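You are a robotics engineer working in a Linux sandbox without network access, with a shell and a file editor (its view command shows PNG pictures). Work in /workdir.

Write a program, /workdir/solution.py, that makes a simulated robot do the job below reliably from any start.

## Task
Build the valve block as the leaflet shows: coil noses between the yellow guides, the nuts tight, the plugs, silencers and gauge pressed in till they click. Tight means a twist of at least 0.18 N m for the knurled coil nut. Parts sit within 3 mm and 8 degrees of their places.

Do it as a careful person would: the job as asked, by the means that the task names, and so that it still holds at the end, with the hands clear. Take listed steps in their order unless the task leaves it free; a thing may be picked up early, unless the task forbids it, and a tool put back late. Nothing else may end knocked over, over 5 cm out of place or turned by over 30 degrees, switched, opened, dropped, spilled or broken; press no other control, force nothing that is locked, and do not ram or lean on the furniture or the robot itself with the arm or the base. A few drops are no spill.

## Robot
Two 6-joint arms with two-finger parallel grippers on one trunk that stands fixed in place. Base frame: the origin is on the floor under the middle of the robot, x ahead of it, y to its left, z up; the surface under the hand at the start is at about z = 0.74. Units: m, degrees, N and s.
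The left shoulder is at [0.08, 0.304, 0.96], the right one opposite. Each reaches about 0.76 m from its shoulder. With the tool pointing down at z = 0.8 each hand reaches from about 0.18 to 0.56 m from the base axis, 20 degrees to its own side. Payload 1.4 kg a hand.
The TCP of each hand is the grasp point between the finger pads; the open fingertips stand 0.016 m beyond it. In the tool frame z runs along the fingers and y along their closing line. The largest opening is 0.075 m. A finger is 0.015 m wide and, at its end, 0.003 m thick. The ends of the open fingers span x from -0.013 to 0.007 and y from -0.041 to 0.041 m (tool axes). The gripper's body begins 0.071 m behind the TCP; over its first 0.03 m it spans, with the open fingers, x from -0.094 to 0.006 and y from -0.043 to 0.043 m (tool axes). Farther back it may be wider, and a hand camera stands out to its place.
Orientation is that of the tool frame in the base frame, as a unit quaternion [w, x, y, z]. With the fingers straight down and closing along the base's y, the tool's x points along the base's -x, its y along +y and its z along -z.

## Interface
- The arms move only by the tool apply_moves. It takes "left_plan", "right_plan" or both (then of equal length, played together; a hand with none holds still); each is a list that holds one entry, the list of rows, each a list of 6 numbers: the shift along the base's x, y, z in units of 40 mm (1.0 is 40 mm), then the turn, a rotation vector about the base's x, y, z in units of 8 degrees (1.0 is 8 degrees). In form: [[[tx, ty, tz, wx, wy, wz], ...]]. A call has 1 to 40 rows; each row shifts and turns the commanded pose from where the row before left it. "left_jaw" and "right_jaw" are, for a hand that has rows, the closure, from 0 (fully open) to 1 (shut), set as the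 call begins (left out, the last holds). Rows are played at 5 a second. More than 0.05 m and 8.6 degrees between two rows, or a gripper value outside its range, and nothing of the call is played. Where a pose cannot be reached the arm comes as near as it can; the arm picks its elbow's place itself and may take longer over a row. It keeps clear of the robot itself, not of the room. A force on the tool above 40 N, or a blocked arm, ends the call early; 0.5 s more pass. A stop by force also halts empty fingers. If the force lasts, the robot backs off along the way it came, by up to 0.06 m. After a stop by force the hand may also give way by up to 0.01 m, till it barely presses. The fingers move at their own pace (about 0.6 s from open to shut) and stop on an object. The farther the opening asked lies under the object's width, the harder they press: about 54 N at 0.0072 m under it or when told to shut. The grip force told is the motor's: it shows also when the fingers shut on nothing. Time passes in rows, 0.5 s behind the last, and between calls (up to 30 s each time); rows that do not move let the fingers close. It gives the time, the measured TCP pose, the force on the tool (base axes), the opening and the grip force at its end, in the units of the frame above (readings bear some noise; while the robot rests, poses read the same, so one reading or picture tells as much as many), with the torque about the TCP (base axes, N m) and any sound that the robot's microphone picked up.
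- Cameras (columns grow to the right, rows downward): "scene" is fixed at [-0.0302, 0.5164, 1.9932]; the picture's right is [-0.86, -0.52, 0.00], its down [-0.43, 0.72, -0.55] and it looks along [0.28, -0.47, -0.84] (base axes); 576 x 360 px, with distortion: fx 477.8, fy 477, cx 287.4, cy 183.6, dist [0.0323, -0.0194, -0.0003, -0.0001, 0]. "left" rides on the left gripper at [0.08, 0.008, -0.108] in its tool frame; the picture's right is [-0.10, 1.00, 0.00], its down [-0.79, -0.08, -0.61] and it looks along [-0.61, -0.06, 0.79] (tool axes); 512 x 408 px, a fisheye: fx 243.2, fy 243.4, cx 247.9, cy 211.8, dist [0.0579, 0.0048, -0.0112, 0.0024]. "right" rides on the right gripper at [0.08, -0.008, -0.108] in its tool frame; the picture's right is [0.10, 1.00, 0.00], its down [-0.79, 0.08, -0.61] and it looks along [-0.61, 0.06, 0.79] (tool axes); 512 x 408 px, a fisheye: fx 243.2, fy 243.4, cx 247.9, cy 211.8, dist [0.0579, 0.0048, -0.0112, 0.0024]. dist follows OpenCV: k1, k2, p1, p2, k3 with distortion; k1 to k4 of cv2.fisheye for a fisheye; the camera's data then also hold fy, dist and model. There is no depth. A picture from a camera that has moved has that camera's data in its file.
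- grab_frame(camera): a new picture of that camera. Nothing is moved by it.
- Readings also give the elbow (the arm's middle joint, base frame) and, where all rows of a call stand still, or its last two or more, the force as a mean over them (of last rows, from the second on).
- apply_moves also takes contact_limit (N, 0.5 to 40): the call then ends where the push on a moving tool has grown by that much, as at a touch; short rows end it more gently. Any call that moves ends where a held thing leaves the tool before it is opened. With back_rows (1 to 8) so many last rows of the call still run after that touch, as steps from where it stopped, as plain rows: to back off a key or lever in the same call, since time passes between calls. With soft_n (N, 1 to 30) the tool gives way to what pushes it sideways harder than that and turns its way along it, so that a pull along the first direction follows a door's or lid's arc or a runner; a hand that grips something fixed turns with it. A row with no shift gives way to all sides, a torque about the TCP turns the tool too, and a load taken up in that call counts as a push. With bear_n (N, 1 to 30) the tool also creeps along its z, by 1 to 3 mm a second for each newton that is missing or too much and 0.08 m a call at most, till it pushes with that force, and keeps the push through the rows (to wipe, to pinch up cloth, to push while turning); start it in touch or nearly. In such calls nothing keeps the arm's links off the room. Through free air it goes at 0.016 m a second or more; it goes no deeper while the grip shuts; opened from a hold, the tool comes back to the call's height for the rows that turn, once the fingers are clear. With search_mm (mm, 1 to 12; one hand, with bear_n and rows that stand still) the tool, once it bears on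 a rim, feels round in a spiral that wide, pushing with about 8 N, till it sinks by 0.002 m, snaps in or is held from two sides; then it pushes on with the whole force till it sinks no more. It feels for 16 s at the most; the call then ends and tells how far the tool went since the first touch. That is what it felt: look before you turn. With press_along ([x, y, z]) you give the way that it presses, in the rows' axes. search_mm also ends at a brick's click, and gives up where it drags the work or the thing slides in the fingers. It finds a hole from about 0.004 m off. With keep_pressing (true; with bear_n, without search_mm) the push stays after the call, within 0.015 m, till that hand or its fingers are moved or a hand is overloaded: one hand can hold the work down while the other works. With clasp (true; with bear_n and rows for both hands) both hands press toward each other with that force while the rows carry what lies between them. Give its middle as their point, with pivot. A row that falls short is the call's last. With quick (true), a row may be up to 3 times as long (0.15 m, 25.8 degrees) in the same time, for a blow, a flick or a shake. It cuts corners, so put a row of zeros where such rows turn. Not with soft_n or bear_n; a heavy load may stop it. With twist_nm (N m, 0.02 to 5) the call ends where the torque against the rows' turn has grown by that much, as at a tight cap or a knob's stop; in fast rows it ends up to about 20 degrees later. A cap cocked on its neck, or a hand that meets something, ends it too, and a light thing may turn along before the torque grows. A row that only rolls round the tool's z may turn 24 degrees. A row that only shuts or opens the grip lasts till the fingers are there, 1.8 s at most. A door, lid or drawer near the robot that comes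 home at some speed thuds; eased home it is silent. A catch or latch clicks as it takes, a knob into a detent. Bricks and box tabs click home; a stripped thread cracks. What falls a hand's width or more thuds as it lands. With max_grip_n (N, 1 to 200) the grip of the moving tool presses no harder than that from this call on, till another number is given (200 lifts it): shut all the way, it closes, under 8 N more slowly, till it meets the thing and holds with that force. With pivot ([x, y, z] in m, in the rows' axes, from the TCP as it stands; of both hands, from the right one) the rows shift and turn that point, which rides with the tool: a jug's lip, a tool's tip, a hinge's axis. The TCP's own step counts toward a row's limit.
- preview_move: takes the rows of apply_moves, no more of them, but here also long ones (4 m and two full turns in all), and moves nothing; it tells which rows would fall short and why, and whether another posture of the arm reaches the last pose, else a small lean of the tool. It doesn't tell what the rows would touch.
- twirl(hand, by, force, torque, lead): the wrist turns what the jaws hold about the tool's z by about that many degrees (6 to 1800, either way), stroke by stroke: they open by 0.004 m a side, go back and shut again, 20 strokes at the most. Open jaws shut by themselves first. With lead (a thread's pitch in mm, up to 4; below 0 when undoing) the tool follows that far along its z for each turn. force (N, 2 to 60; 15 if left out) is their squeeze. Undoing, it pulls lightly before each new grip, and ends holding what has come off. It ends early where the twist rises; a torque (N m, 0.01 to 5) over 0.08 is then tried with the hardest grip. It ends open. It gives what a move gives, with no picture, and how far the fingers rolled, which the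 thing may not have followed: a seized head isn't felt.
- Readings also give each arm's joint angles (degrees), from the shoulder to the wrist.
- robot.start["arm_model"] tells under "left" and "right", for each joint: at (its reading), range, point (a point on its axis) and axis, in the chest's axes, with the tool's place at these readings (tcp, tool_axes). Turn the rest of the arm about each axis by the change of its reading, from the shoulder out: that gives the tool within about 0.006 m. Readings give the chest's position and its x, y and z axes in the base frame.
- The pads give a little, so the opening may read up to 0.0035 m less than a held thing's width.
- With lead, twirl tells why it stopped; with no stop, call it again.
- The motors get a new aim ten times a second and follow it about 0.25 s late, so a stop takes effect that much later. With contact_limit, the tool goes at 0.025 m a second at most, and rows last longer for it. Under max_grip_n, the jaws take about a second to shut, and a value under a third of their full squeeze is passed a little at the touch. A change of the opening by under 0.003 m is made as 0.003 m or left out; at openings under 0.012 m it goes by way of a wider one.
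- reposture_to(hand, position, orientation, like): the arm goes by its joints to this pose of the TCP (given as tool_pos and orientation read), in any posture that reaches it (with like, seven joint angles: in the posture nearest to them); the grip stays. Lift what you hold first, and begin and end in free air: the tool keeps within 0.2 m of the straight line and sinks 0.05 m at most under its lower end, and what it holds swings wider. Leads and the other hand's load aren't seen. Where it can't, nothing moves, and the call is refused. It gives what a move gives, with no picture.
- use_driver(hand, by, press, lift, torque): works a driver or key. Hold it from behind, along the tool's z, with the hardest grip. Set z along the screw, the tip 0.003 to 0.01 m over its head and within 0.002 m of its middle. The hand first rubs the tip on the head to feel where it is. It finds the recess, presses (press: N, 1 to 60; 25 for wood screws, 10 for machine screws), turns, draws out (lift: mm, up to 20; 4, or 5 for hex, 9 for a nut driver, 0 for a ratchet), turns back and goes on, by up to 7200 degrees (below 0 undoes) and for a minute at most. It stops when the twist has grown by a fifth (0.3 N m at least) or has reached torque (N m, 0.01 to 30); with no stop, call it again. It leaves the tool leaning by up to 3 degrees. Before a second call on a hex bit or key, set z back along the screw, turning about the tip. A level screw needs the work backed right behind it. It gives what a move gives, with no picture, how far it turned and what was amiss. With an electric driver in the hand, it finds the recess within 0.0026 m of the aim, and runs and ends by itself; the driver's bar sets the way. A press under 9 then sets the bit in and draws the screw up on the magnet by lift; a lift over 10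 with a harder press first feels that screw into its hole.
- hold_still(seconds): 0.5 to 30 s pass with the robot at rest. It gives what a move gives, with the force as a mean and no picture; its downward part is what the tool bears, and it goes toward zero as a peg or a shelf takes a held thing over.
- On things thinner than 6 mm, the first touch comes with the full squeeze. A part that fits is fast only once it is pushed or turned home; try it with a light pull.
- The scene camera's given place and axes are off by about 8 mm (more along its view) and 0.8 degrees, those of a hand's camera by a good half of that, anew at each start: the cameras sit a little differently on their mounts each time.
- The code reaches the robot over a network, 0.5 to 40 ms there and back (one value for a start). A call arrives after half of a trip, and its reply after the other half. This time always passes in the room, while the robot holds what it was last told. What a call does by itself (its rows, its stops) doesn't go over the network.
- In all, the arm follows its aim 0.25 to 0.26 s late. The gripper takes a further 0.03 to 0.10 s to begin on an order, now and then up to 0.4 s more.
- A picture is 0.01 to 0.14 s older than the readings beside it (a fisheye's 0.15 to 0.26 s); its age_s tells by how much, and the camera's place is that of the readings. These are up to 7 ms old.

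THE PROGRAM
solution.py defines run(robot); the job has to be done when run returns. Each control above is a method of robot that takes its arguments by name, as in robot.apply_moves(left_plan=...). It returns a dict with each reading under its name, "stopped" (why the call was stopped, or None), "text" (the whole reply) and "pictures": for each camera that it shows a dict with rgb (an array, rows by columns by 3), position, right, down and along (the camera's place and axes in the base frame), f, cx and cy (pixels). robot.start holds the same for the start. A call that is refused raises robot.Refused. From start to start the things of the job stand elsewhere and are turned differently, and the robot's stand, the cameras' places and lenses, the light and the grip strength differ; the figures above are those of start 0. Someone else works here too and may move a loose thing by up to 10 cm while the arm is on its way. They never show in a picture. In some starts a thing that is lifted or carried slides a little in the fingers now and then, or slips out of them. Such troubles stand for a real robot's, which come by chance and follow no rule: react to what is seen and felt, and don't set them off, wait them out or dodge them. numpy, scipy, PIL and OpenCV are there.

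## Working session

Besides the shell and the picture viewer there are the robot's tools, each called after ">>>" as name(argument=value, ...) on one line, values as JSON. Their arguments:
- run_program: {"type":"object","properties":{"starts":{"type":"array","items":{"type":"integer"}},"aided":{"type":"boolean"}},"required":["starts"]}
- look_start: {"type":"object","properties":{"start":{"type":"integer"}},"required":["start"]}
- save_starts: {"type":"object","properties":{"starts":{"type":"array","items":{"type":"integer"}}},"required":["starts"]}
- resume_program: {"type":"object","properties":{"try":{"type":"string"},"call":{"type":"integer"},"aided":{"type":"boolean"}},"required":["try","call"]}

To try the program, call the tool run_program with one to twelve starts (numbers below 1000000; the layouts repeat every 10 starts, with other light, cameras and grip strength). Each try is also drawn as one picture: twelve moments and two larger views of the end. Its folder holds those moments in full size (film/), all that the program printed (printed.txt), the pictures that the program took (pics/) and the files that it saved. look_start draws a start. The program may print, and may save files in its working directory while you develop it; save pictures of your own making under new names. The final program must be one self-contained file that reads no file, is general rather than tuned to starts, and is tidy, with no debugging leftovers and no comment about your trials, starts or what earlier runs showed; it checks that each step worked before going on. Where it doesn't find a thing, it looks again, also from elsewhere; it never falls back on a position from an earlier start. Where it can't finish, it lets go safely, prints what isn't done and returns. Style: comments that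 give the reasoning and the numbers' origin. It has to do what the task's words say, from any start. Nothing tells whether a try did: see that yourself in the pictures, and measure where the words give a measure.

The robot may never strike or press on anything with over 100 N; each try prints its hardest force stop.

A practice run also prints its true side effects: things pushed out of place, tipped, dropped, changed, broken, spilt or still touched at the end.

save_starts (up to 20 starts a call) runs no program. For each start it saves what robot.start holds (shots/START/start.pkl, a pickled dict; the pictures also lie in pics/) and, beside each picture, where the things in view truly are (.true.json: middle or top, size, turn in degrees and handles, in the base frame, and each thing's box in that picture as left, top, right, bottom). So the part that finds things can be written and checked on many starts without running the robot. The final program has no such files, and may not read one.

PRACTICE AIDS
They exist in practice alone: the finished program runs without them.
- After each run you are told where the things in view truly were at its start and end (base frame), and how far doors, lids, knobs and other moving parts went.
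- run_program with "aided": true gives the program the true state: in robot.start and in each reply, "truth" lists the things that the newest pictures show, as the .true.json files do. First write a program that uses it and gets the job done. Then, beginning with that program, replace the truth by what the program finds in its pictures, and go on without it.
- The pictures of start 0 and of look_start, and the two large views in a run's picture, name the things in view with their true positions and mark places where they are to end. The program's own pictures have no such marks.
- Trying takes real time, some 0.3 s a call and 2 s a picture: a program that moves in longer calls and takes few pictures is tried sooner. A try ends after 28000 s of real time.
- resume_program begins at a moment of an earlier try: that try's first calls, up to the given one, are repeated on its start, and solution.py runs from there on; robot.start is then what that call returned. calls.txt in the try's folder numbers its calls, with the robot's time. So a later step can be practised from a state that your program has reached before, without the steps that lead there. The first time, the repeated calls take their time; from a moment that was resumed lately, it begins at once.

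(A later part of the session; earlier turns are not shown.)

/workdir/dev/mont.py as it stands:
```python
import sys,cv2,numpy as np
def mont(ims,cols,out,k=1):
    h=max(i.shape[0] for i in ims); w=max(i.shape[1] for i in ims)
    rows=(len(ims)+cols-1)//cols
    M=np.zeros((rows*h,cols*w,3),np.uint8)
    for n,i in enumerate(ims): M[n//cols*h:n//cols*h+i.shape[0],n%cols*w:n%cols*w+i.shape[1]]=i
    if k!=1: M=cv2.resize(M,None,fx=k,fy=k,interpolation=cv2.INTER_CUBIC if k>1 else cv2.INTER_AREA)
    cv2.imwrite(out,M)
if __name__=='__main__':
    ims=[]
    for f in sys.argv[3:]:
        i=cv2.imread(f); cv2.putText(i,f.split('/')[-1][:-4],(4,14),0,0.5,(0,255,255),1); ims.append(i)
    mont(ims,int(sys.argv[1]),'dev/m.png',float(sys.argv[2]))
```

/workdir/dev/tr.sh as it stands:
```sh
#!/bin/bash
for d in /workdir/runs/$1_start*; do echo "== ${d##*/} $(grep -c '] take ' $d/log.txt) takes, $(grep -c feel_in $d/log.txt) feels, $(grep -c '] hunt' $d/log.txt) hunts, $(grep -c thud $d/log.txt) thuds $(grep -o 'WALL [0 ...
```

```bash
cd /workdir; dev/tr.sh 024
```

```text
== 024_start40 15 takes, 0 feels, 0 hunts, 0 thuds WALL 2110
[69 146] the hand does not get down to the coil 
[117 251] a holder has been moved 
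== 024_start41 16 takes, 3 feels, 0 hunts, 0 thuds WALL 2417
== 024_start42 12 takes, 1 feels, 0 hunts, 0 thuds WALL 2026
== 024_start43 16 takes, 0 feels, 0 hunts, 0 thuds WALL 2694
[400 774] the fingers missed the nut 
[717 1424] stopped in row 7 (right hand): the force on the tool passed its limit at 40 N (the readings are fro
== 024_start44 14 takes, 0 feels, 0 hunts, 0 thuds WALL 2885
[150 296] stopped in row 1 (left hand): the held thing left the tool
[425 742] a holder has been moved 
== 024_start45 17 takes, 0 feels, 6 hunts, 0 thuds WALL 3103
[950 1706] the part slipped out of the fingers 
[970 1752] the silencer is caught 
[977 1764] the silencer is not on its seat 
[1001 1816] the silencer is caught 
[1008 1830] the silencer is not on its seat 
[1030 1878] the silencer is caught 
[1037 1888] the silencer is not on its seat 
[1057 1930] the silencer is caught 
[1064 1940] the silencer is not on its seat 
[1088 1985] the silencer is caught 
[1095 1999] the silencer is not on its seat 
[1115 2044] the silencer is caught 
[1115 2044] a step failed again and again 
== 024_start46 13 takes, 1 feels, 0 hunts, 0 thuds WALL 2116
== 024_start47 13 takes, 0 feels, 0 hunts, 0 thuds WALL 2638
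[337 604] stopped in row 7 (left hand): the held thing left the tool
[587 1055] the fingers missed the nut 
[862 1589] a holder has been moved 
== 024_start48 15 takes, 2 feels, 0 hunts, 0 thuds WALL 2261
[178 425] a holder has been moved 
   x3
== 024_start49 16 takes, 0 feels, 0 hunts, 0 thuds WALL 2315
```

```bash
cd /workdir; cat dev/lg.sh; awk -F'[][ ]' '$2>=925 && $2<=1010' runs/024_start45/log.txt | grep -v "stops so far" | cut -c1-230
```

```text
#!/bin/bash
# lg.sh run from to [width]
awk -v a=$2 -v b=$3 '{n=substr($1,2)+0; if ($1 ~ /^\[/ && n>=a && n<=b) print}' /workdir/runs/$1/log.txt | sed -E 's/ +/ /g; s/\[ /[/g; s/ \]/]/g' | cut -c1-${4:-170}
[926 1667]   play r 28 foot [ 1.1  2.1 32. ] lean [ 0.3 -0.3] yaw 0.0 F [ 0.  -0.5  0.6] w 14.2
[927 1667]   look fi0.79/194 ma0.71/840 seen 1 sh0.85 foot [ 1.4  1.4 34.1] lean [ 0.3 -0. ] yaw 0.0  ERR [ 0.3 -0.2  0.5] tilt 0 TRUE [ 1.2  1.5 33.6] yaw -137 grip [ 4.3  0.  36.8]
[928 1670]   play r 9 foot [ 0.7  1.5 22. ] lean [0.6 0. ] yaw -0.0 F [ 0.  -0.3  0.1] w 14.2
[929 1670]   look fi0.80/169 ma0.73/758 seen 1 sh0.79 foot [ 0.8  1.2 22.3] lean [0.6 0.2] yaw 0.0  ERR [ 0.6 -0.9  0.7] tilt 1 TRUE [ 0.4  2.1 21.6] yaw -137 grip [ 4.3  0.  36.6]
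[930 1672]   play r 4 foot [ 2.  -0.2 17.5] lean [0. 0.] yaw -0.0 F [-2.3 -1.  -0.8] w 14.2
[931 1673]   play r 4 foot [ 1.8 -0.  15.9] lean [-0.1  0.1] yaw -0.0 F [-0.8 -0.8 -0.1] w 14.2
[932 1674]   play r 4 foot [ 1.8 -0.1 15.5] lean [-0.1  0.1] yaw -0.0 F [-1.3 -1.5 -0.3] w 14.2
[933 1676]   play r 4 foot [ 1.7 -0.2 15.4] lean [-0.4  0.1] yaw -0.0 F [0.4 0.2 0.1] w 14.2
[934 1677]   play r 4 foot [ 1.7 -0.3 15.4] lean [-0.4  0.1] yaw -0.0 F [-0.8 -0.9 -0.1] w 14.2
[934 1677] press [461. -51. 820.] 6
[935 1680]   play r 12 foot [ 0.7  0.2 12.1] lean [ 0.4 -0.1] yaw -0.0 F [ 0.3 -0.4  1.5] w 14.2
[936 1681]   play r 4 foot [ 1.8  0.  13.4] lean [ 0.1 -0.2] yaw -0.0 F [-0.8 -0.9 -0.3] w 14.2
[937 1681]   look fi0.76/159 ma0.70/714 seen 1 sh0.82 foot [ 2.2 -4.8  4.2] lean [ 0.8 -3.5] yaw -0.0  ERR [ 1.9 -6.9 -8.5] tilt 0 TRUE [ 0.7  0.7 12.6] yaw -136 grip [ 0.2  0.2 46.1]
[938 1683]   play r 4 foot [ 0.5 -2.2 14.3] lean [ 0.6 -1.3] yaw -0.0 F [-0.7  0.1 -0.7] w 14.2
[939 1684]   play r 4 foot [ 1.2  0.4 14.6] lean [-0.1 -0.4] yaw -0.0 F [-0.5 -0.1 -0.3] w 14.2
[940 1686]   play r 4 foot [ 2.4  0.9 14.7] lean [-0.3  0. ] yaw 0.0 F [-2.  -1.  -0.6] w 14.2
[941 1687]   play r 4 foot [-0.1  0.2 15.9] lean [-0.1  0. ] yaw 0.0 F [-2.3 -1.4  0.2] w 14.2
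[941 1687] press [467. -55. 829.] 6
[942 1690]   play r 12 foot [ 4.8 -1.   5.2] lean [-0.6  0.1] yaw 0.0 F [2.  1.2 1.8] w 14.2
[942 1690] press [467. -55. 819.] 14
[943 1693]   play r 13 foot [4.6 0.2 4.9] lean [-0.4 -0. ] yaw 0.0 F [-2.5  0.2  1.5] w 14.2
[943 1693] press [467. -55. 819.] 20
[944 1697]   play r 15 foot [ 3.1 -0.   4.7] lean [0.1 0. ] yaw 0.0 F [2.1 2.7 4.5] w 14.2
[944 1697] press [467. -55. 819.] 26
[945 1700]   play r 16 foot [ 3.5 -0.1  4.7] lean [-0.3  0. ] yaw 0.0 F [1.  1.6 3.9] w 14.2
[946 1701]   play r 1 foot [8.6 0.2 0.9] lean [-1.1  0.2] yaw 0.0 F [-3.6 -1.8 -0.8] w 25.2
[947 1702]   play r 4 foot [-0.2 -0.1  6.2] lean [0.3 0. ] yaw 0.0 F [ 5.5  4.3 -0.2] w 25.2
[948 1704]   play r 4 foot [-0.1  0.3  3.1] lean [ 0.4 -0.1] yaw 0.0 F [ 0.1 -0.1 -0.4] w 25.2
[949 1705]   play r 4 foot [ 0.8 -0.   2.3] lean [0.2 0.1] yaw -0.0 F [ 0.7 -0.4 -0.4] w 25.2
[950 1706] TROUBLE the part slipped out of the fingers 
[950 1706] recover
[951 1708]   play r 1 tool [465.6 -56.5 821.2] F [ 0.4  0.6 -0.4] w 11.0
[952 1709]   play r 6 tool [464.3 -57.8 846.6] F [-0.7  0.   0. ] w 11.0
[952 1709] fit_part silencer [462. -51. 773.]
[952 1709] fetch silencer [462. -51. 773.]
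[952 1709] hunt silencer
[952 1709] examine silencer 
[952 1709] look_at  190 50 30
[953 1713]   play r 13 tool [452.5 -60.7 872. ] F [ 2.1  1.1 -0.6] w 75.1
[954 1713]   look ma0.71/837 seen 0 sh-1.00 tool [451.3 -60.7 871.7]  ERR [  2.3 -41.5   2.6] tilt 0 TRUE [-0.8 41.3 -0.4] yaw 124  
[954 1713] look_at  190 -50 30
[955 1718]   play r 17 tool [453.6 -43.3 877. ] F [-0.9 -1.4 -0.8] w 75.1
[956 1718]   look ma0.66/973 seen 0 sh-1.00 tool [454.5 -44.8 877.8]  ERR [  2.3 -41.5   2.6] tilt 0 TRUE [-0.8 41.3 -0.4] yaw 124  
[956 1718] look_at  190 0 5
[957 1722]   play r 15 tool [472.1 -37.2 876.3] F [-3.7 -0.8 -1.3] w 75.1
[958 1722]   look fi0.83/126 ma0.74/859 seen 0 sh-1.00 tool [472.1 -35.3 876.7]  ERR [  2.3 -41.5   2.6] tilt 0 TRUE [-0.8 41.3 -0.4] yaw 124  
[958 1722] MAKEOUT 0.68 [487.7 -81.1 796. ] up [-0.1  0.   1. ]  ERR [ 0.5 -2.2  0.5] tilt 0 TRUE [-0.8 41.3 -0.4] yaw 124
[958 1722] HUNTED silencer [487.7 -81.1 795. ] up [ 0. -0.  1.]  ERR [ 0.4 -2.2 -0.5] tilt 0 TRUE [-0.8 41.3 -0.4] yaw 124
[958 1722] take right silencer w15.6 tilt0 [488. -81. 772.]
[959 1738]   play r 16 tool [486.5 -82.1 875.2] F [ 1.   0.8 -0.1] w 27.0
[960 1738]   look si0.87/53 ma0.77/848 seen 1 sh0.92 tool [486.7 -83.1 874.1]  ERR [ 1.  -1.2 -0.5] tilt 0 TRUE [-0.8 41.3 -0.4] yaw 124  
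[961 1740]   play r 8 tool [487.4 -82.6 842.1] F [ 0.7 -0.2  0.3] w 27.0
[962 1740]   look si0.75/53 ma0.82/801 seen 1 sh0.75 tool [487.5 -82.4 841.5]  ERR [ 0.7 -1.3 -0.5] tilt 0 TRUE [-0.8 41.3 -0.4] yaw 124  
[963 1743]   play r 7 tool [488.3 -82.1 812.9] F [0.1 0.5 1. ] w 27.0
[964 1743]   look si0.62/52 ma0.80/715 seen 1 sh0.62 tool [488.5 -81.8 813.3]  ERR [ 0.8 -1.2 -0.5] tilt 0 TRUE [-0.8 41.3 -0.4] yaw 124  
[965 1745]   play r 4 tool [488.6 -82.3 810.6] F [ 0.3  0.4 -0.3] w 27.0
[966 1746]   play r 1 tool [488.2 -82.5 809.6] F [0.6 1.1 0.3] w 14.2
[967 1748]   play r 8 foot [ 1.7 40.2  0.4] lean [-0.5 -0.2] yaw 0.0 F [ -8.2  -2.7 -10.9] w 14.2
[968 1749]   play r 3 foot [-0.1 40.8 -1. ] lean [-0.4  0.1] yaw -0.0 F [7.  4.2 2.6] w 14.2
[968 1749] let_go right placed
[969 1750]   play r 1 foot [ 0.8 41.1 -0.2] lean [-0.5  0.1] yaw 0.0 F [-3.9 -1.9 -2.5] w 26.1
[970 1752]   play r 7 tool [487.2 -83.  841.8] F [-0.5 -0.2 -1.4] w 26.1
[970 1752] TROUBLE the silencer is caught 
[970 1752] recover
[971 1753]   play r 1 tool [486.7 -83.  841.1] F [ 0.7  0.9 -0.1] w 37.1
[972 1755]   play r 6 tool [483.4 -84.3 864.6] F [-0.3 -0.1 -1.4] w 37.1
[972 1755] fit_part silencer [462. -51. 773.]
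[973 1755]   look ma0.83/831 seen 0 sh-1.00 tool [484.  -85.1 864.4]  ERR [ 1.4 -0.2  0.2] tilt 0 TRUE [-0.8 41.3 -0.4] yaw 125  
[973 1755] look_at  200 50
[974 1760]   play r 22 tool [455.8 -49.1 876.1] F [-0.9 -0.5  0. ] w 75.1
[975 1760]   look ma0.72/858 seen 0 sh0.25 tool [455.7 -48.5 876.9]  ERR [  0.8 -41.3   0.4] tilt 0 TRUE [-0.8 41.3 -0.4] yaw 125  
[975 1760] look_at  200 -50
[976 1764]   play r 16 tool [472.3 -46.5 880.9] F [-1.3 -1.1 -0.1] w 75.1
[977 1764]   look ma0.82/965 seen 0 sh0.17 tool [472.3 -45.6 881. ]  ERR [  0.8 -41.3   0.4] tilt 0 TRUE [-0.8 41.3 -0.4] yaw 125  
[977 1764] TROUBLE the silencer is not on its seat 
[977 1764] recover
[978 1766]   play r 1 tool [470.8 -44.2 879.7] F [9.9 4.3 0.6] w 75.1
[979 1767]   play r 6 tool [469.8 -44.8 909.3] F [-1.6 -1.  -0.5] w 75.1
[979 1767] fit_part silencer [462. -51. 773.]
[979 1767] fetch silencer [462. -51. 773.]
[979 1767] hunt silencer
[979 1767] examine silencer 
[979 1767] look_at  190 50 30
[980 1771]   play r 17 tool [451.9 -60.4 871.8] F [1.2 1.1 0.4] w 75.1
[981 1771]   look ma0.72/840 seen 0 sh0.21 tool [450.2 -60.2 871.7]  ERR [  0.8 -41.3   0.4] tilt 0 TRUE [-0.8 41.3 -0.4] yaw 125  
[981 1771] look_at  190 -50 30
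[982 1776]   play r 17 tool [453.5 -43.1 875.9] F [-1.1 -1.4  0.2] w 75.1
[983 1776]   look ma0.64/975 seen 0 sh-1.00 tool [454.8 -45.  877. ]  ERR [  0.8 -41.3   0.4] tilt 0 TRUE [-0.8 41.3 -0.4] yaw 125  
[983 1776] look_at  190 0 5
[984 1780]   play r 14 tool [471.7 -37.4 875.9] F [-1.4 -0.1  0.1] w 75.1
[985 1780]   look fi0.81/130 ma0.76/859 seen 0 sh-1.00 tool [471.3 -35.5 876.2]  ERR [  0.8 -41.3   0.4] tilt 0 TRUE [-0.8 41.3 -0.4] yaw 125  
[985 1780] MAKEOUT 0.69 [487.9 -81.3 796.1] up [-0.  0.  1.]  ERR [ 0.4 -2.   0.7] tilt 0 TRUE [-0.8 41.3 -0.4] yaw 125
[985 1780] HUNTED silencer [487.9 -81.3 795. ] up [ 0. -0.  1.]  ERR [ 0.4 -2.  -0.5] tilt 0 TRUE [-0.8 41.3 -0.4] yaw 125
[985 1780] take right silencer w15.6 tilt0 [488. -81. 772.]
[986 1797]   play r 14 tool [487.8 -81.7 881.4] F [-3.4 -1.8 -0.7] w 26.4
[987 1797]   look si0.85/40 ma0.82/838 seen 1 sh0.93 tool [488.6 -82.7 880.7]  ERR [ 0.6 -0.9 -0.5] tilt 0 TRUE [-0.8 41.3 -0.4] yaw 125  
[988 1800]   play r 9 tool [486.9 -83.  839.8] F [ 0.2  0.6 -0.6] w 26.4
[989 1800]   look si0.76/50 ma0.83/786 seen 1 sh0.76 tool [486.9 -82.8 838.6]  ERR [ 0.6 -1.2 -0.4] tilt 0 TRUE [-0.8 41.3 -0.4] yaw 125  
[990 1802]   play r 7 tool [486.9 -82.7 812.4] F [ 0.1 -1.2  0.4] w 26.4
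[991 1802]   look si0.70/47 ma0.81/758 seen 1 sh0.70 tool [486.8 -82.9 812.6]  ERR [ 0.6 -1.1 -0.4] tilt 0 TRUE [-0.8 41.3 -0.4] yaw 125  
[992 1804]   play r 4 tool [485.4 -82.8 808. ] F [-1.2 -1.5 -0.2] w 26.4
[993 1805]   play r 4 tool [485.2 -83.1 807.2] F [-0.1  0.  -0.5] w 26.4
[994 1806]   play r 4 tool [485.7 -83.2 807.1] F [-1.  -0.3 -1.3] w 26.4
[995 1808]   play r 4 tool [486.  -82.7 808. ] F [-1.5 -0.1 -0.6] w 26.4
[996 1809]   play r 4 tool [487.9 -81.6 809. ] F [-1.5 -0.3  0.3] w 26.4
[997 1810]   play r 1 tool [487.6 -81.  809.7] F [3.5 1.7 1.2] w 14.2
[998 1812]   play r 8 foot [ 1.4 40.2  0.1] lean [-0.3 -0.2] yaw 0.0 F [-7.3 -3.6 -8.8] w 14.2
[999 1813]   play r 3 foot [-0.3 40.  -1. ] lean [ 0.1 -0.4] yaw -0.0 F [1.9 0.5 1.3] w 14.2
[999 1813] let_go right placed
[1000 1814]   play r 1 foot [ 0.9 40.3 -2.7] lean [-0.  -0.3] yaw -0.0 F [1.7 0.9 0.3] w 26.1
[1001 1816]   play r 7 tool [483.6 -83.2 837.4] F [ 0.2 -0.8 -1.4] w 26.1
[1001 1816] TROUBLE the silencer is caught 
[1001 1816] recover
[1002 1817]   play r 1 tool [482.5 -84.  835.4] F [ 1.8  1.4 -0.5] w 37.1
[1003 1819]   play r 6 tool [480.  -84.8 860.9] F [ 0.6  0.  -0.5] w 37.1
[1003 1819] fit_part silencer [462. -51. 773.]
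[1004 1819]   look ma0.83/812 seen 0 sh-1.00 tool [480.7 -85.3 860.8]  ERR [ 1.6 -1.2 -2.3] tilt 0 TRUE [-0.8 41.3 -0.4] yaw 125  
[1004 1819] look_at  200 50
[1005 1826]   play r 19 tool [456.  -48.6 876.1] F [ 1.9  0.8 -0.8] w 75.1
[1006 1826]   look ma0.71/856 seen 0 sh0.25 tool [455.3 -48.4 876.6]  ERR [  0.8 -41.3   0.4] tilt 0 TRUE [-0.8 41.3 -0.4] yaw 125  
[1006 1826] look_at  200 -50
[1007 1830]   play r 16 tool [472.8 -45.8 880.1] F [-3.  -2.1 -0.1] w 75.1
[1008 1830]   look ma0.83/963 seen 0 sh0.14 tool [472.7 -45.  880.3]  ERR [  0.8 -41.3   0.4] tilt 0 TRUE [-0.8 41.3 -0.4] yaw 125  
[1008 1830] TROUBLE the silencer is not on its seat 
[1008 1830] recover
[1009 1832]   play r 1 tool [470.7 -45.  877.8] F [3.3 1.6 0.2] w 75.1
[1010 1833]   play r 6 tool [468.8 -45.2 908. ] F [-2.  -0.5 -1.8] w 75.1
[1010 1833] fit_part silencer [462. -51. 773.]
[1010 1833] fetch silencer [462. -51. 773.]
[1010 1833] hunt silencer
[1010 1833] examine silencer 
[1010 1833] look_at  190 50 30
```

```bash
cd /workdir; dev/lg.sh 024_start45 835 927 215 | grep -v "stops so far"; cat dev/sv.py
```

```text
[835 1496] play r 4 foot [-0.2 -0.5 10.3] lean [0.1 0.1] yaw -0.0 F [0.5 0.1 0.4] w 15.1
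[835 1496] press [567. 90. 816.] 20
[836 1500] TEXT apply_moves heard: snap
[836 1500] play r 16 foot [1.3 1.9 0.2] lean [-0.3 -0.3] yaw -0.2 F [-2.2 -1.5 -0.9] w 15.1
[836 1500] let_go right placed
[837 1501] play r 1 foot [0.9 2.6 1.9] lean [-0.4 -0.3] yaw -0.5 F [-1.2 -0.3 0.] w 27.0
[838 1503] play r 7 tool [567.4 86.6 840.7] F [0.7 -0.3 -1.5] w 27.0
[839 1503] look ma0.64/393 seen 0 sh-1.00 tool [565.4 88.6 840.6] ERR [0.4 3. 1.9] tilt 1 TRUE [0.4 -0.5 0.] yaw -180 
[839 1503] MEASURE plug 0.4 sh 0.85 ERR [-0.4 0.5 0.4] tilt 1 TRUE [0.4 -0.5 0.] yaw -180
[839 1503] fit_part plug [527. 56. 781.]
[839 1503] fetch plug [527. 56. 781.]
[839 1503] take right plug w15.4 tilt30 [437. -341. 750.]
[840 1510] play r 29 tool [437.2 -345.2 849.9] F [1.5 -0.3 -0.1] w 27.0
[841 1510] look fi0.76/350 pl0.92/60 pl0.95/75 si0.92/71 si0.91/75 ga0.86/112 ma0.51/458 seen 5 sh0.95 tool [436.7 -345. 849.7] ERR [2.9 -0.6 0.1] tilt 0 
[842 1512] play r 8 tool [437. -344.6 809.9] F [0.5 0.3 -0.4] w 27.0
[843 1512] look pl0.91/58 pl0.90/60 si0.90/52 si0.88/60 ga0.84/112 ma0.52/402 fi0.72/325 seen 5 sh0.90 tool [436.9 -344.3 809.7] ERR [3. -0.8 0.2] tilt 0 
[844 1515] play r 7 tool [437.7 -345.6 783.7] F [0.5 0.3 0.3] w 27.0
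[845 1515] look pl0.88/58 pl0.56/75 si0.80/10 si0.79/53 ga0.88/112 ma0.55/273 fi0.67/289 seen 5 sh0.56 tool [437.7 -345.5 783.8] ERR [2.8 -0.9 0.3] tilt 0 
[846 1517] play r 4 tool [437.3 -345.9 782.1] F [0.9 -0.3 0.1] w 27.0
[847 1518] play r 1 tool [436.5 -346.3 782.4] F [-0.8 0.7 0.5] w 15.1
[848 1520] play r 8 tool [434.5 -347.3 805.7] F [-0.2 0.6 -1.6] w 15.1
[848 1520] insert right [527. 56. 781.]
[848 1520] carry_to right [527. 56. 781.] 22.3 0
[849 1527] play r 32 foot [1.4 -0.2 20.1] lean [-0.6 0.] yaw 0.3 F [2.4 0.5 -0.2] w 15.1
[850 1527] look ma0.67/668 seen 1 sh0.83 foot [0.7 2.4 20.] lean [-0.8 -0.1] yaw 0.1 ERR [-0.9 -0.1 1.] tilt 1 TRUE [1.3 2.4 19.] yaw 1 grip [11.2 -0.1 30.6]
[851 1529] play r 6 foot [1.7 1.4 10.7] lean [-0.6 0.1] yaw 0.1 F [-0.9 0. -1.2] w 15.1
[852 1529] look ma0.66/608 seen 1 sh0.59 foot [1.4 1.3 10.4] lean [-1. 0.1] yaw 0.1 ERR [-1. -0.4 0.4] tilt 1 TRUE [2.1 1.8 10.] yaw 0 grip [11.2 -0. 30.7]
[853 1531] play r 4 foot [0.3 0.1 8.8] lean [-0.4 0.] yaw 0.1 F [-0.6 -1. 0.2] w 15.1
[854 1533] play r 4 foot [0.5 -0.1 9.] lean [-0.4 0.] yaw 0.1 F [-0.1 -0.4 -1.3] w 15.1
[855 1534] play r 4 foot [-0.4 0.1 9.4] lean [0. -0.1] yaw -0.2 F [1.7 0.6 -0.6] w 15.1
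[856 1535] play r 4 foot [-0.8 -0. 10.5] lean [0. 0.1] yaw -0.1 F [1.4 0.3 -0.5] w 15.1
[857 1537] play r 4 foot [0.7 0. 10.4] lean [-0.1 0.1] yaw -0.1 F [2.5 1.8 -1.4] w 15.1
[857 1537] press [522. 52. 818.] 20
[858 1541] TEXT apply_moves heard: snap
[858 1541] play r 16 foot [0.4 -0.8 -0.3] lean [-0.3 -0.3] yaw -0.1 F [0.6 0.2 -0.6] w 15.1
[858 1541] let_go right placed
[859 1542] play r 1 foot [1.7 -0.7 0.1] lean [-0.6 -0.3] yaw -0.1 F [-0.9 -1.4 -1.] w 27.0
[860 1544] play r 7 tool [519.9 51.3 842.3] F [-0.2 -0.3 -1.1] w 27.0
[861 1544] look ma0.69/562 seen 0 sh-1.00 tool [519.9 51.5 842.5] ERR [0.6 -1. 1.1] tilt 0 TRUE [1. 0.2 -1.] yaw 0 
[861 1544] MEASURE plug -0.1 sh 0.92 ERR [-1. -0.3 0.9] tilt 0 TRUE [1. 0.2 -1.] yaw 0
[861 1544] fit_part plug [482. 19. 781.]
[861 1544] fetch plug [482. 19. 781.]
[861 1544] take right plug w15.4 tilt20 [452. -221. 750.]
[862 1550] play r 25 tool [451.3 -225.7 855.1] F [0.3 0.1 1.2] w 27.0
[863 1550] look fi0.88/261 pl1.00/60 si0.77/82 si0.72/82 ma0.41/572 seen 3 sh1.00 tool [450.9 -225.8 854.5] ERR [2.4 1.1 0.1] tilt 0 
[864 1553] play r 9 tool [453.2 -227.1 811.9] F [-0.3 0.7 1.] w 27.0
[865 1553] look pl0.90/60 si0.95/81 si0.73/81 ma0.62/345 fi0.83/259 seen 3 sh0.90 tool [452.1 -225.9 812.4] ERR [2.5 -0.7 0.2] tilt 0 
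[866 1555] play r 7 tool [452.2 -225. 785.9] F [0.4 0.3 0.4] w 27.0
[867 1555] look pl0.88/60 si0.88/81 si0.72/81 ma0.61/143 fi0.84/254 seen 3 sh0.88 tool [452.8 -225.3 785.9] ERR [1.8 -1.3 0.3] tilt 0 
[868 1557] play r 4 tool [451.5 -223.3 783.] F [-0.5 -0.4 0.7] w 27.0
[869 1558] play r 1 tool [451.5 -224. 783.2] F [1.5 0.2 0.5] w 14.8
[870 1560] play r 8 tool [449.1 -225. 804.8] F [-0.3 -0.3 0.1] w 14.8
[870 1560] insert right [482. 19. 781.]
[870 1560] carry_to right [482. 19. 781.] 22.3 0
[871 1566] play r 29 foot [0.5 2.1 21.3] lean [-0.2 0.2] yaw 0.0 F [0.4 0.8 -0.1] w 14.8
[872 1566] look ma0.68/703 seen 1 sh0.93 foot [0.4 2.1 21.6] lean [0.7 0.2] yaw 0.1 ERR [0.6 0.1 1.6] tilt 0 TRUE [-0. 2.1 20.] yaw 0 grip [7.8 -0.1 31.7]
[873 1568] play r 7 foot [-0.2 1.1 14.3] lean [0.1 0.2] yaw 0.2 F [-2.5 -2.2 0.] w 14.8
[874 1568] look ma0.66/676 seen 1 sh0.81 foot [-0.4 2.6 13.6] lean [-1. 0.1] yaw 0.1 ERR [0.2 -0.1 0.6] tilt 0 TRUE [-0.9 2.7 13.] yaw 0 grip [7.9 -0.1 32.3]
[875 1570] play r 4 foot [0.3 1.5 7.9] lean [-0.7 0.1] yaw 0.1 F [2.2 1.3 -1.] w 14.8
[876 1572] play r 4 foot [2. 0.1 9.2] lean [-0.3 0.1] yaw -0.1 F [1.5 0.7 0.] w 14.8
[877 1573] play r 4 foot [1.4 -0.7 10.5] lean [-0.3 0.1] yaw -0.1 F [0.3 -1.7 -0.5] w 14.8
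[878 1574] play r 4 foot [-1.3 0.2 14.4] lean [0.3 -0.1] yaw -0.1 F [2.7 0.7 0.6] w 14.8
[879 1576] play r 4 foot [1.5 -0.3 9.7] lean [-0.1 -0.1] yaw -0.2 F [1.7 0.5 0.8] w 14.8
[879 1576] press [479. 16. 819.] 20
[880 1580] TEXT apply_moves heard: snap
[880 1580] play r 16 foot [0.7 1.1 0.2] lean [0.3 -0.3] yaw 0.1 F [0.8 0.2 0.5] w 14.8
[880 1580] let_go right placed
[881 1581] play r 1 foot [2.2 1.6 -2.2] lean [0.2 -0.2] yaw 0.1 F [1.5 1.7 0.] w 27.0
[882 1583] play r 7 tool [475.7 11.2 840.1] F [-0.6 -0.6 -0.7] w 27.0
[883 1583] look ma0.72/648 seen 0 sh-1.00 tool [474.4 12. 839.4] ERR [2.1 0.9 -1.2] tilt 0 TRUE [0.2 0.7 -1.] yaw 0 
[883 1583] MEASURE plug -0.2 sh 0.90 ERR [-0.2 -0.7 0.8] tilt 0 TRUE [0.2 0.7 -1.] yaw 0
[883 1583] fit_part silencer [488. -82. 773.]
[883 1583] fetch silencer [488. -82. 773.]
[883 1583] take right silencer w15.6 tilt5 [510. -288. 750.]
[884 1591] play r 18 tool [509.6 -290. 851.7] F [2. 0.6 0.] w 27.0
[885 1591] look fi0.65/415 si0.88/40 si0.78/81 ga0.84/110 ma0.74/398 seen 3 sh0.78 tool [509.8 -289.8 853.4] ERR [3.3 -1. 0.] tilt 0 
[886 1593] play r 8 tool [509.5 -291.5 817.4] F [0.6 0.8 0.4] w 27.0
[887 1593] look si0.71/7 si0.64/81 ga0.80/110 ma0.74/236 fi0.69/417 seen 3 sh0.64 tool [509.2 -290.3 818.1] ERR [2.9 -1.2 0.] tilt 0 
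[888 1595] play r 7 tool [509.6 -290.4 791.4] F [-0.2 0.1 0.9] w 27.0
[889 1595] look si0.45/78 ga0.79/109 ma0.72/120 fi0.65/428 seen 3 sh0.45 tool [509.9 -290.7 790.7] ERR [2.1 -2.1 0.] tilt 0 
[890 1597] play r 4 tool [508.9 -289.9 786.4] F [-1.9 -0.4 0.4] w 27.0
[891 1598] play r 4 tool [510.5 -287.3 787.4] F [-1.6 0.2 0.1] w 27.0
[892 1599] play r 1 tool [510.4 -288.1 787.2] F [0.9 0. 0.] w 14.2
[893 1601] play r 8 tool [507.5 -288.5 808.4] F [1.2 0.4 -0.6] w 14.2
[893 1601] insert right [488. -82. 773.]
[893 1601] carry_to right [488. -82. 773.] 27 0
[894 1607] play r 18 foot [1.8 2.7 29.9] lean [0.4 -0.] yaw -0.0 F [0.8 -0.6 0.3] w 14.2
[895 1607] look fi0.80/302 si0.92/38 ma0.69/769 seen 2 sh0.64 foot [3. 2.2 29.6] lean [0.5 0.5] yaw -0.0 ERR [0.2 -2.3 -1.] tilt 1 TRUE [3. 4.7 30.6] yaw 124 grip [2.9 0.1 37.5]
[896 1610] play r 8 foot [1.2 1.3 19.7] lean [0.2 0.1] yaw 0.0 F [-0.7 -0.7 0.1] w 14.2
[897 1610] look fi0.82/280 si0.92/39 ma0.70/740 seen 2 sh0.60 foot [1.1 1.7 19.5] lean [0.3 0.2] yaw 0.0 ERR [1. -2.5 -1.1] tilt 1 TRUE [0.2 4.3 20.6] yaw 124 grip [2.9 0.1 37.4]
[898 1612] play r 4 foot [0.9 -0.2 15.7] lean [0. 0.] yaw -0.0 F [-1.7 -0.7 0.] w 14.2
[899 1614] play r 4 foot [1.2 0.1 15.2] lean [0. 0.] yaw 0.0 F [1.2 0.3 0.1] w 14.2
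[900 1615] play r 4 foot [3. -0.4 14.8] lean [-0.4 -0.1] yaw 0.0 F [-0.2 -0.5 0.1] w 14.2
[901 1616] play r 4 foot [3. -0.3 14.6] lean [-0.4 -0.1] yaw -0.0 F [-1.1 -0.5 0.2] w 14.2
[902 1617] play r 4 foot [3. -0.3 14.6] lean [-0.4 -0.1] yaw -0.0 F [-1.9 -0.6 0.2] w 14.2
[902 1617] press [488. -82. 821.] 6
[903 1620] play r 12 foot [3.9 0.7 11.7] lean [-0.4 0.1] yaw -0.0 F [5. 1.4 3.4] w 14.2
[904 1622] play r 6 foot [1.1 0.3 17.4] lean [0. 0.] yaw 0.0 F [1.7 0.5 0.5] w 14.2
[905 1622] look fi0.81/269 si0.94/36 ma0.66/708 seen 2 sh0.67 foot [1.5 -0.3 17.3] lean [0.1 -0.] yaw -0.0 ERR [0.9 -1.8 -1.3] tilt 0 TRUE [0.6 1.5 18.6] yaw 124 grip [2.9 0.1 37.5]
[906 1624] play r 4 foot [1.6 0.1 17.1] lean [0.1 -0.] yaw -0.0 F [-0.9 -0.2 -0.1] w 14.2
[907 1625] play r 4 foot [0.7 0. 16.7] lean [-0.2 -0.] yaw 0.0 F [-1.2 -2.2 -1.] w 14.2
[908 1626] play r 4 foot [0.5 -0.1 16.3] lean [-0.2 -0.] yaw 0.0 F [-0.4 -1.2 1.2] w 14.2
[908 1626] press [488. -82. 821.] 6
[909 1630] play r 13 foot [1.5 -0.3 0.3] lean [-0.4 0.4] yaw 0.0 F [-2. -0.2 0.2] w 14.2
[909 1630] press [488. -82. 811.] 14
[910 1633] TEXT apply_moves heard: snap
[910 1633] play r 12 foot [1.5 0.1 -2.8] lean [-0.3 0.2] yaw -0.0 F [-10.1 -4.3 0.6] w 14.2
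[910 1633] let_go right placed
[911 1634] play r 1 foot [0.4 0.5 -1.7] lean [-0.3 0.1] yaw 0.0 F [8.3 3.6 -1.8] w 26.1
[912 1636] play r 7 tool [486.4 -84.8 838.3] F [0.7 0.9 -1.2] w 26.1
[913 1636] look fi0.80/296 si0.91/33 ma0.68/785 seen 1 sh-1.00 tool [486.2 -84. 838.3] ERR [1. -0.8 -1.3] tilt 0 TRUE [-0.8 1.3 -0.4] yaw 124 
[913 1636] look_at 200 50
[914 1640] play r 14 tool [484.1 -70.9 879.6] F [-1.7 -1. -0.6] w 74.8
[915 1640] look ma0.73/783 seen 0 sh0.42 tool [484.8 -70.7 879.7] ERR [0.8 -1.3 0.4] tilt 0 TRUE [-0.8 1.3 -0.4] yaw 124 
[915 1640] MEASURE silencer -0.7 sh 0.69 ERR [0.9 -1.4 -0.3] tilt 0 TRUE [-0.8 1.3 -0.4] yaw 124
[915 1640] fit_part silencer [462. -51. 773.]
[915 1640] fetch silencer [462. -51. 773.]
[915 1640] take right silencer w15.6 tilt5 [517. -228. 750.]
[916 1647] play r 17 tool [513. -228.7 854.7] F [3.1 0.4 0.2] w 27.0
[917 1647] look fi0.73/515 si0.90/81 ga0.90/113 ma0.70/426 seen 2 sh0.90 tool [512.8 -229.8 854.8] ERR [2.4 -1.6 0.] tilt 0 
[918 1650] play r 8 tool [516.7 -229.1 818.7] F [0.6 0.6 0.9] w 27.0
[919 1650] look si0.86/81 ga0.88/113 ma0.64/269 fi0.72/549 seen 2 sh0.86 tool [517.6 -229.9 819.2] ERR [2. -1. -0.] tilt 0 
[920 1652] play r 7 tool [517.4 -228.8 791.4] F [-0.1 -0.8 1.2] w 27.0
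[921 1652] look si0.86/70 ga0.83/113 ma0.60/164 fi0.76/563 seen 2 sh0.86 tool [517.5 -229.5 791.7] ERR [1.8 -1. -0.1] tilt 0 
[922 1654] play r 4 tool [517.2 -228.9 788.3] F [-2.7 0.2 -0.8] w 27.0
[923 1655] play r 1 tool [517.9 -229.6 788.5] F [3.2 0.9 0.1] w 14.2
[924 1657] play r 8 tool [515.8 -230.5 809.5] F [0.4 0.6 -0.1] w 14.2
[924 1657] insert right [462. -51. 773.]
[924 1657] carry_to right [462. -51. 773.] 27 0
[926 1667] play r 28 foot [1.1 2.1 32.] lean [0.3 -0.3] yaw 0.0 F [0. -0.5 0.6] w 14.2
[927 1667] look fi0.79/194 ma0.71/840 seen 1 sh0.85 foot [1.4 1.4 34.1] lean [0.3 -0.] yaw 0.0 ERR [0.3 -0.2 0.5] tilt 0 TRUE [1.2 1.5 33.6] yaw -137 grip [4.3 0. 36.8]
from lib import *
import sys
def load(run): return pickle.load(open(f'/workdir/runs/{run}/snaps.pkl','rb'))
def toview(e):
    v=View.__new__(View); v.focal,v.centre,v.dist=e['lens']; v.pose=e['cam']; v.rgb=cv2.imdecode(e['rgb'],1).astype(np.float32); v.image=v.rgb@OPPONENT.T.astype(np.float32)
    v.free=np.unpackbits(e['free']).reshape(v.rgb.shape[:2])>0; return v
def tobodies(e):
    out=[]
    for n,p,s in e['bodies']: b=Body(n,SHAPES[n],p); b.state=s; out.append(b)
    return out
def toworld(e):
    W=World(); B=tobodies(e); W.manifold=B[0]; W.leaflet=([b for b in B if b.name=='leaflet']+[None])[0]; W.holders=[b for b in B if 'holder' in b.name]; W.parts=[b for b in B if b.name in HOLDS]; return W
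if __name__=='__main__':
    # sv.py run cols scale [crop=x0,y0,x1,y1] [raw] calls...
    S=load(sys.argv[1]); cols=int(sys.argv[2]); k=int(sys.argv[3]); crop=None; ims=[]; raw=False
    for a in sys.argv[4:]:
        if a.startswith('crop='): crop=list(map(int,a[5:].split(','))); continue
        if a=='raw': raw=not raw; continue
        e=min(S,key=lambda e:abs(e['n']-int(a))); B=tobodies(e)
        im=draw(toview(e),[] if raw else B,B,k=k,crop=crop).copy(); cv2.putText(im,str(e['n']),(4,16),0,0.6,(0,255,255),2); ims.append(im)
    mont(ims,cols,'/workdir/dev/m.png')
```

```bash
cd /workdir/dev; python3 sv.py 024_start45 3 2 crop=130,60,380,330 927 929 937 raw 929 937 954
```

```text
(no output)
```

View /workdir/dev/m.png

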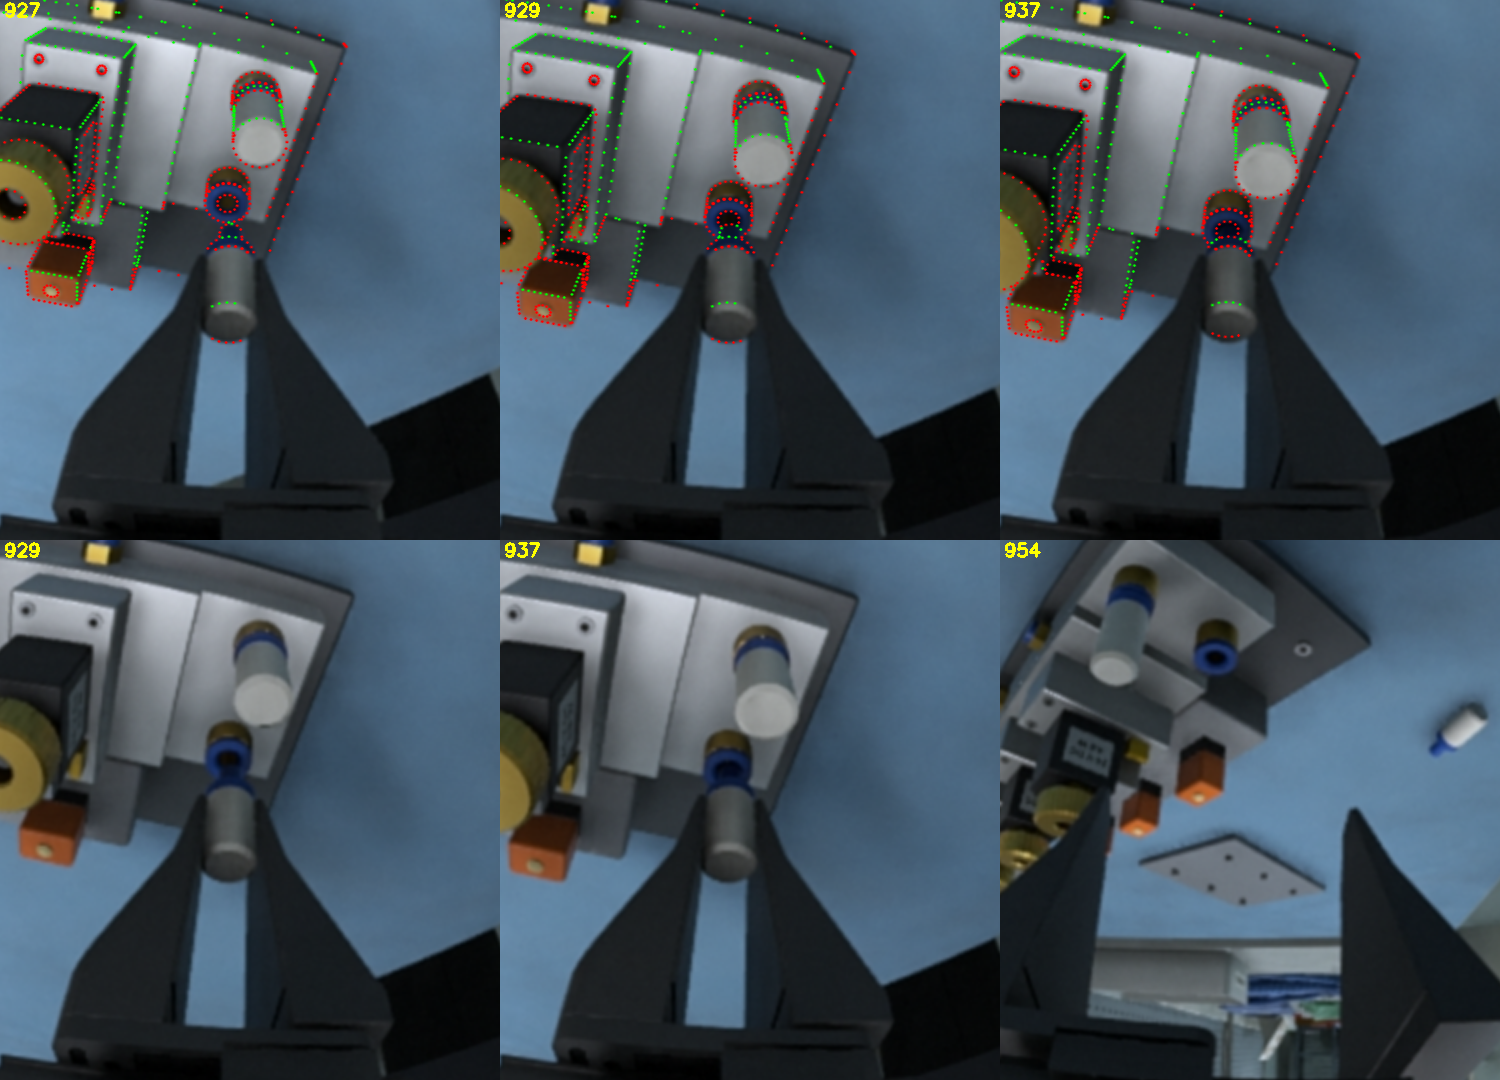

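```bash
cd /workdir/dev; cat t56.py; cat drops.py | head -40; cat lib.py | head -60
```

```text
import re,glob,sys,numpy as np
for f in sorted(glob.glob('/workdir/runs/%s_*/log.txt'%sys.argv[1])):
    kind=None; first=False; sh=[]
    for l in open(f):
        m=re.search(r'\] take (\w+) (\w+) w\S+ tilt(\S+)',l)
        if m: kind=m[2]; tilt=m[3]
        if '] carry_to' in l: first=True
        m=re.search(r'look .*sh(\S+) .*ERR \[([^]]*)\] tilt (\d+).* grip \[([^]]*)\]',l)
        if m and first:
            first=False; e=np.array(m[2].split(),float); g=np.array(m[4].split(),float); s=float(m[1]); sh.append(s)
            t=np.radians(float(tilt)); H=dict(coil=(19,6),nut=(11,9),plug=(24,8),silencer=(34,3),gauge=(33,6))[kind]
            down=g[0]*np.sin(t)+g[2]*np.cos(t)-(H[0]+H[1]*np.cos(t))
            if s<0.5 or abs(e[2])>3 or abs(down)>4.5 or int(m[3])>4: print(f[-21:-8],l.split(']')[0],kind,tilt,'sh',s,'err',e,'tilt',m[3],'seen slide %.1f'%down)
from lib import *
def view_of(s):
    v=View.__new__(View); v.focal,v.centre,v.dist=s['lens']; v.pose=s['cam']; v.rgb=cv2.imdecode(s['rgb'],1).astype(np.float32); v.image=v.rgb@OPPONENT.T.astype(np.float32)
    v.free=np.unpackbits(s['free'])[:408*512].reshape(408,512)>0; v.q=s['q']; return v
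def world_of(s):
    W=World(); U=[Body(n,SHAPES[n],p,st) for n,p,st in s['bodies']]
    W.manifold=U[0]; W.leaflet=next((b for b in U if b.name=='leaflet'),None); W.holders=[b for b in U if 'holder' in b.name]; W.parts=[b for b in U if b.name in HOLDS]; return W
def drops(pattern='017_*'):
    out=[]
    for d in sorted(glob.glob(f'/workdir/runs/{pattern}')):
        S=pickle.load(open(d+'/snaps.pkl','rb'))
        for key in dict.fromkeys(s['tag'][:2] for s in S if s['tag']):
            G=[s for s in S if s['tag'] and s['tag'][:2]==key]; first=[s for s in G if s['tag'][2]=='first']; close=[s for s in G if s['tag'][2]=='close']
            if len(close)<3: continue
            s=close[-1]; C=s['bodies'][0][1]@inverse(s['M']); c=s['tag'][3]
            t=min((t for x in G for t in x['truth'] if NM.get(t['name'])==key[0]),key=lambda t:norm(carry(C,np.array(t['centre'])*1e3)-c))
            out.append(dict(name=d[-2:]+key[0][:2]+str(key[1]),kind=key[0],first=first,close=close,centre=c,tilt=t['tilt'],yaw=t['yaw']))
    return out
def crop(v,c,bodies=(),scene=None,h=40,k=2):
    u,w=np.clip(v.project(c).round().astype(int),h,(511-h,407-h)); return draw(v,bodies,scene,k,(u-h,w-h,u+h,w+h))
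if __name__=='__main__':
    D=drops(); pickle.dump(D,open('/tmp/drops.pkl','wb')); ims=[]
    for d in D:
        im=crop(view_of(d['close'][2]),d['centre'],h=40,k=2).copy(); cv2.putText(im,f"{d['name']} {d['tilt']} {d['centre'][2]:.0f}",(2,12),0,.42,(255,255,255),1); ims.append(im)
    print(len(D)); mont(ims,11,'m.png')
import sys,glob,pickle,time,os
sys.path.insert(0,'/workdir/dev')
for f in sorted(glob.glob('/workdir/src/*.py')): exec(compile(open(f).read(),f,'exec'))
from mont import mont
np.set_printoptions(precision=2,suppress=True,linewidth=200)
def draw(view,bodies,scene=None,k=2,crop=None):
    im=cv2.resize(np.clip(view.rgb,0,255).astype(np.uint8)[:,:,::-1],None,fx=k,fy=k,interpolation=cv2.INTER_CUBIC).copy()
    for b in bodies:
        l,a,st,_=visible_edges(view,b,scene or bodies)
        for p,s in zip(view.project(carry(b.pose,l)),st):
            q=(p+.5)*k-.5; cv2.circle(im,(int(q[0]*16),int(q[1]*16)),12,(0,0,255) if norm(s)>0 else (0,255,0),-1,cv2.LINE_AA,4)
    if crop: im=im[crop[1]*k:crop[3]*k,crop[0]*k:crop[2]*k]
    return im
def snaps(run): return [e for e in pickle.load(open(f'/workdir/runs/{run}/out.pkl','rb')) if e['kind']=='snap']
def read(r,side):
    q=r[side+'_orientation']; return pose(1000*np.array(r[side+'_tool_pos']),Rotation.from_quat([*q[1:],q[0]]).as_matrix())
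SH=dict(left=np.array([60,300,960.]),right=np.array([60,-300,960.]))
D6=np.array([1,1,1,1/DEG,1/DEG,1/DEG])
NM={'fittings holder':'fittings holder','solenoid holder':'solenoid holder','indicator plug':'plug','silencer':'silencer','pressure gauge':'gauge','solenoid coil':'coil','knurled coil nut':'nut','valve manifold':'manifold'}
def truth_bodies(things):
    out=[];seen=set()
    for t in things:
        k=(t['name'],tuple(t['centre']))
        if k in seen or t['name'] not in NM: continue
        seen.add(k); n=NM[t['name']]; p=upright(t['centre'][0]*1e3,t['centre'][1]*1e3,740 if 'holder' in n or n=='manifold' else 750,t['yaw']*DEG)
        if n=='coil': p=p@pose((0,6,0))
        out.append(Body(n,SHAPES[n],p))
    return out
```

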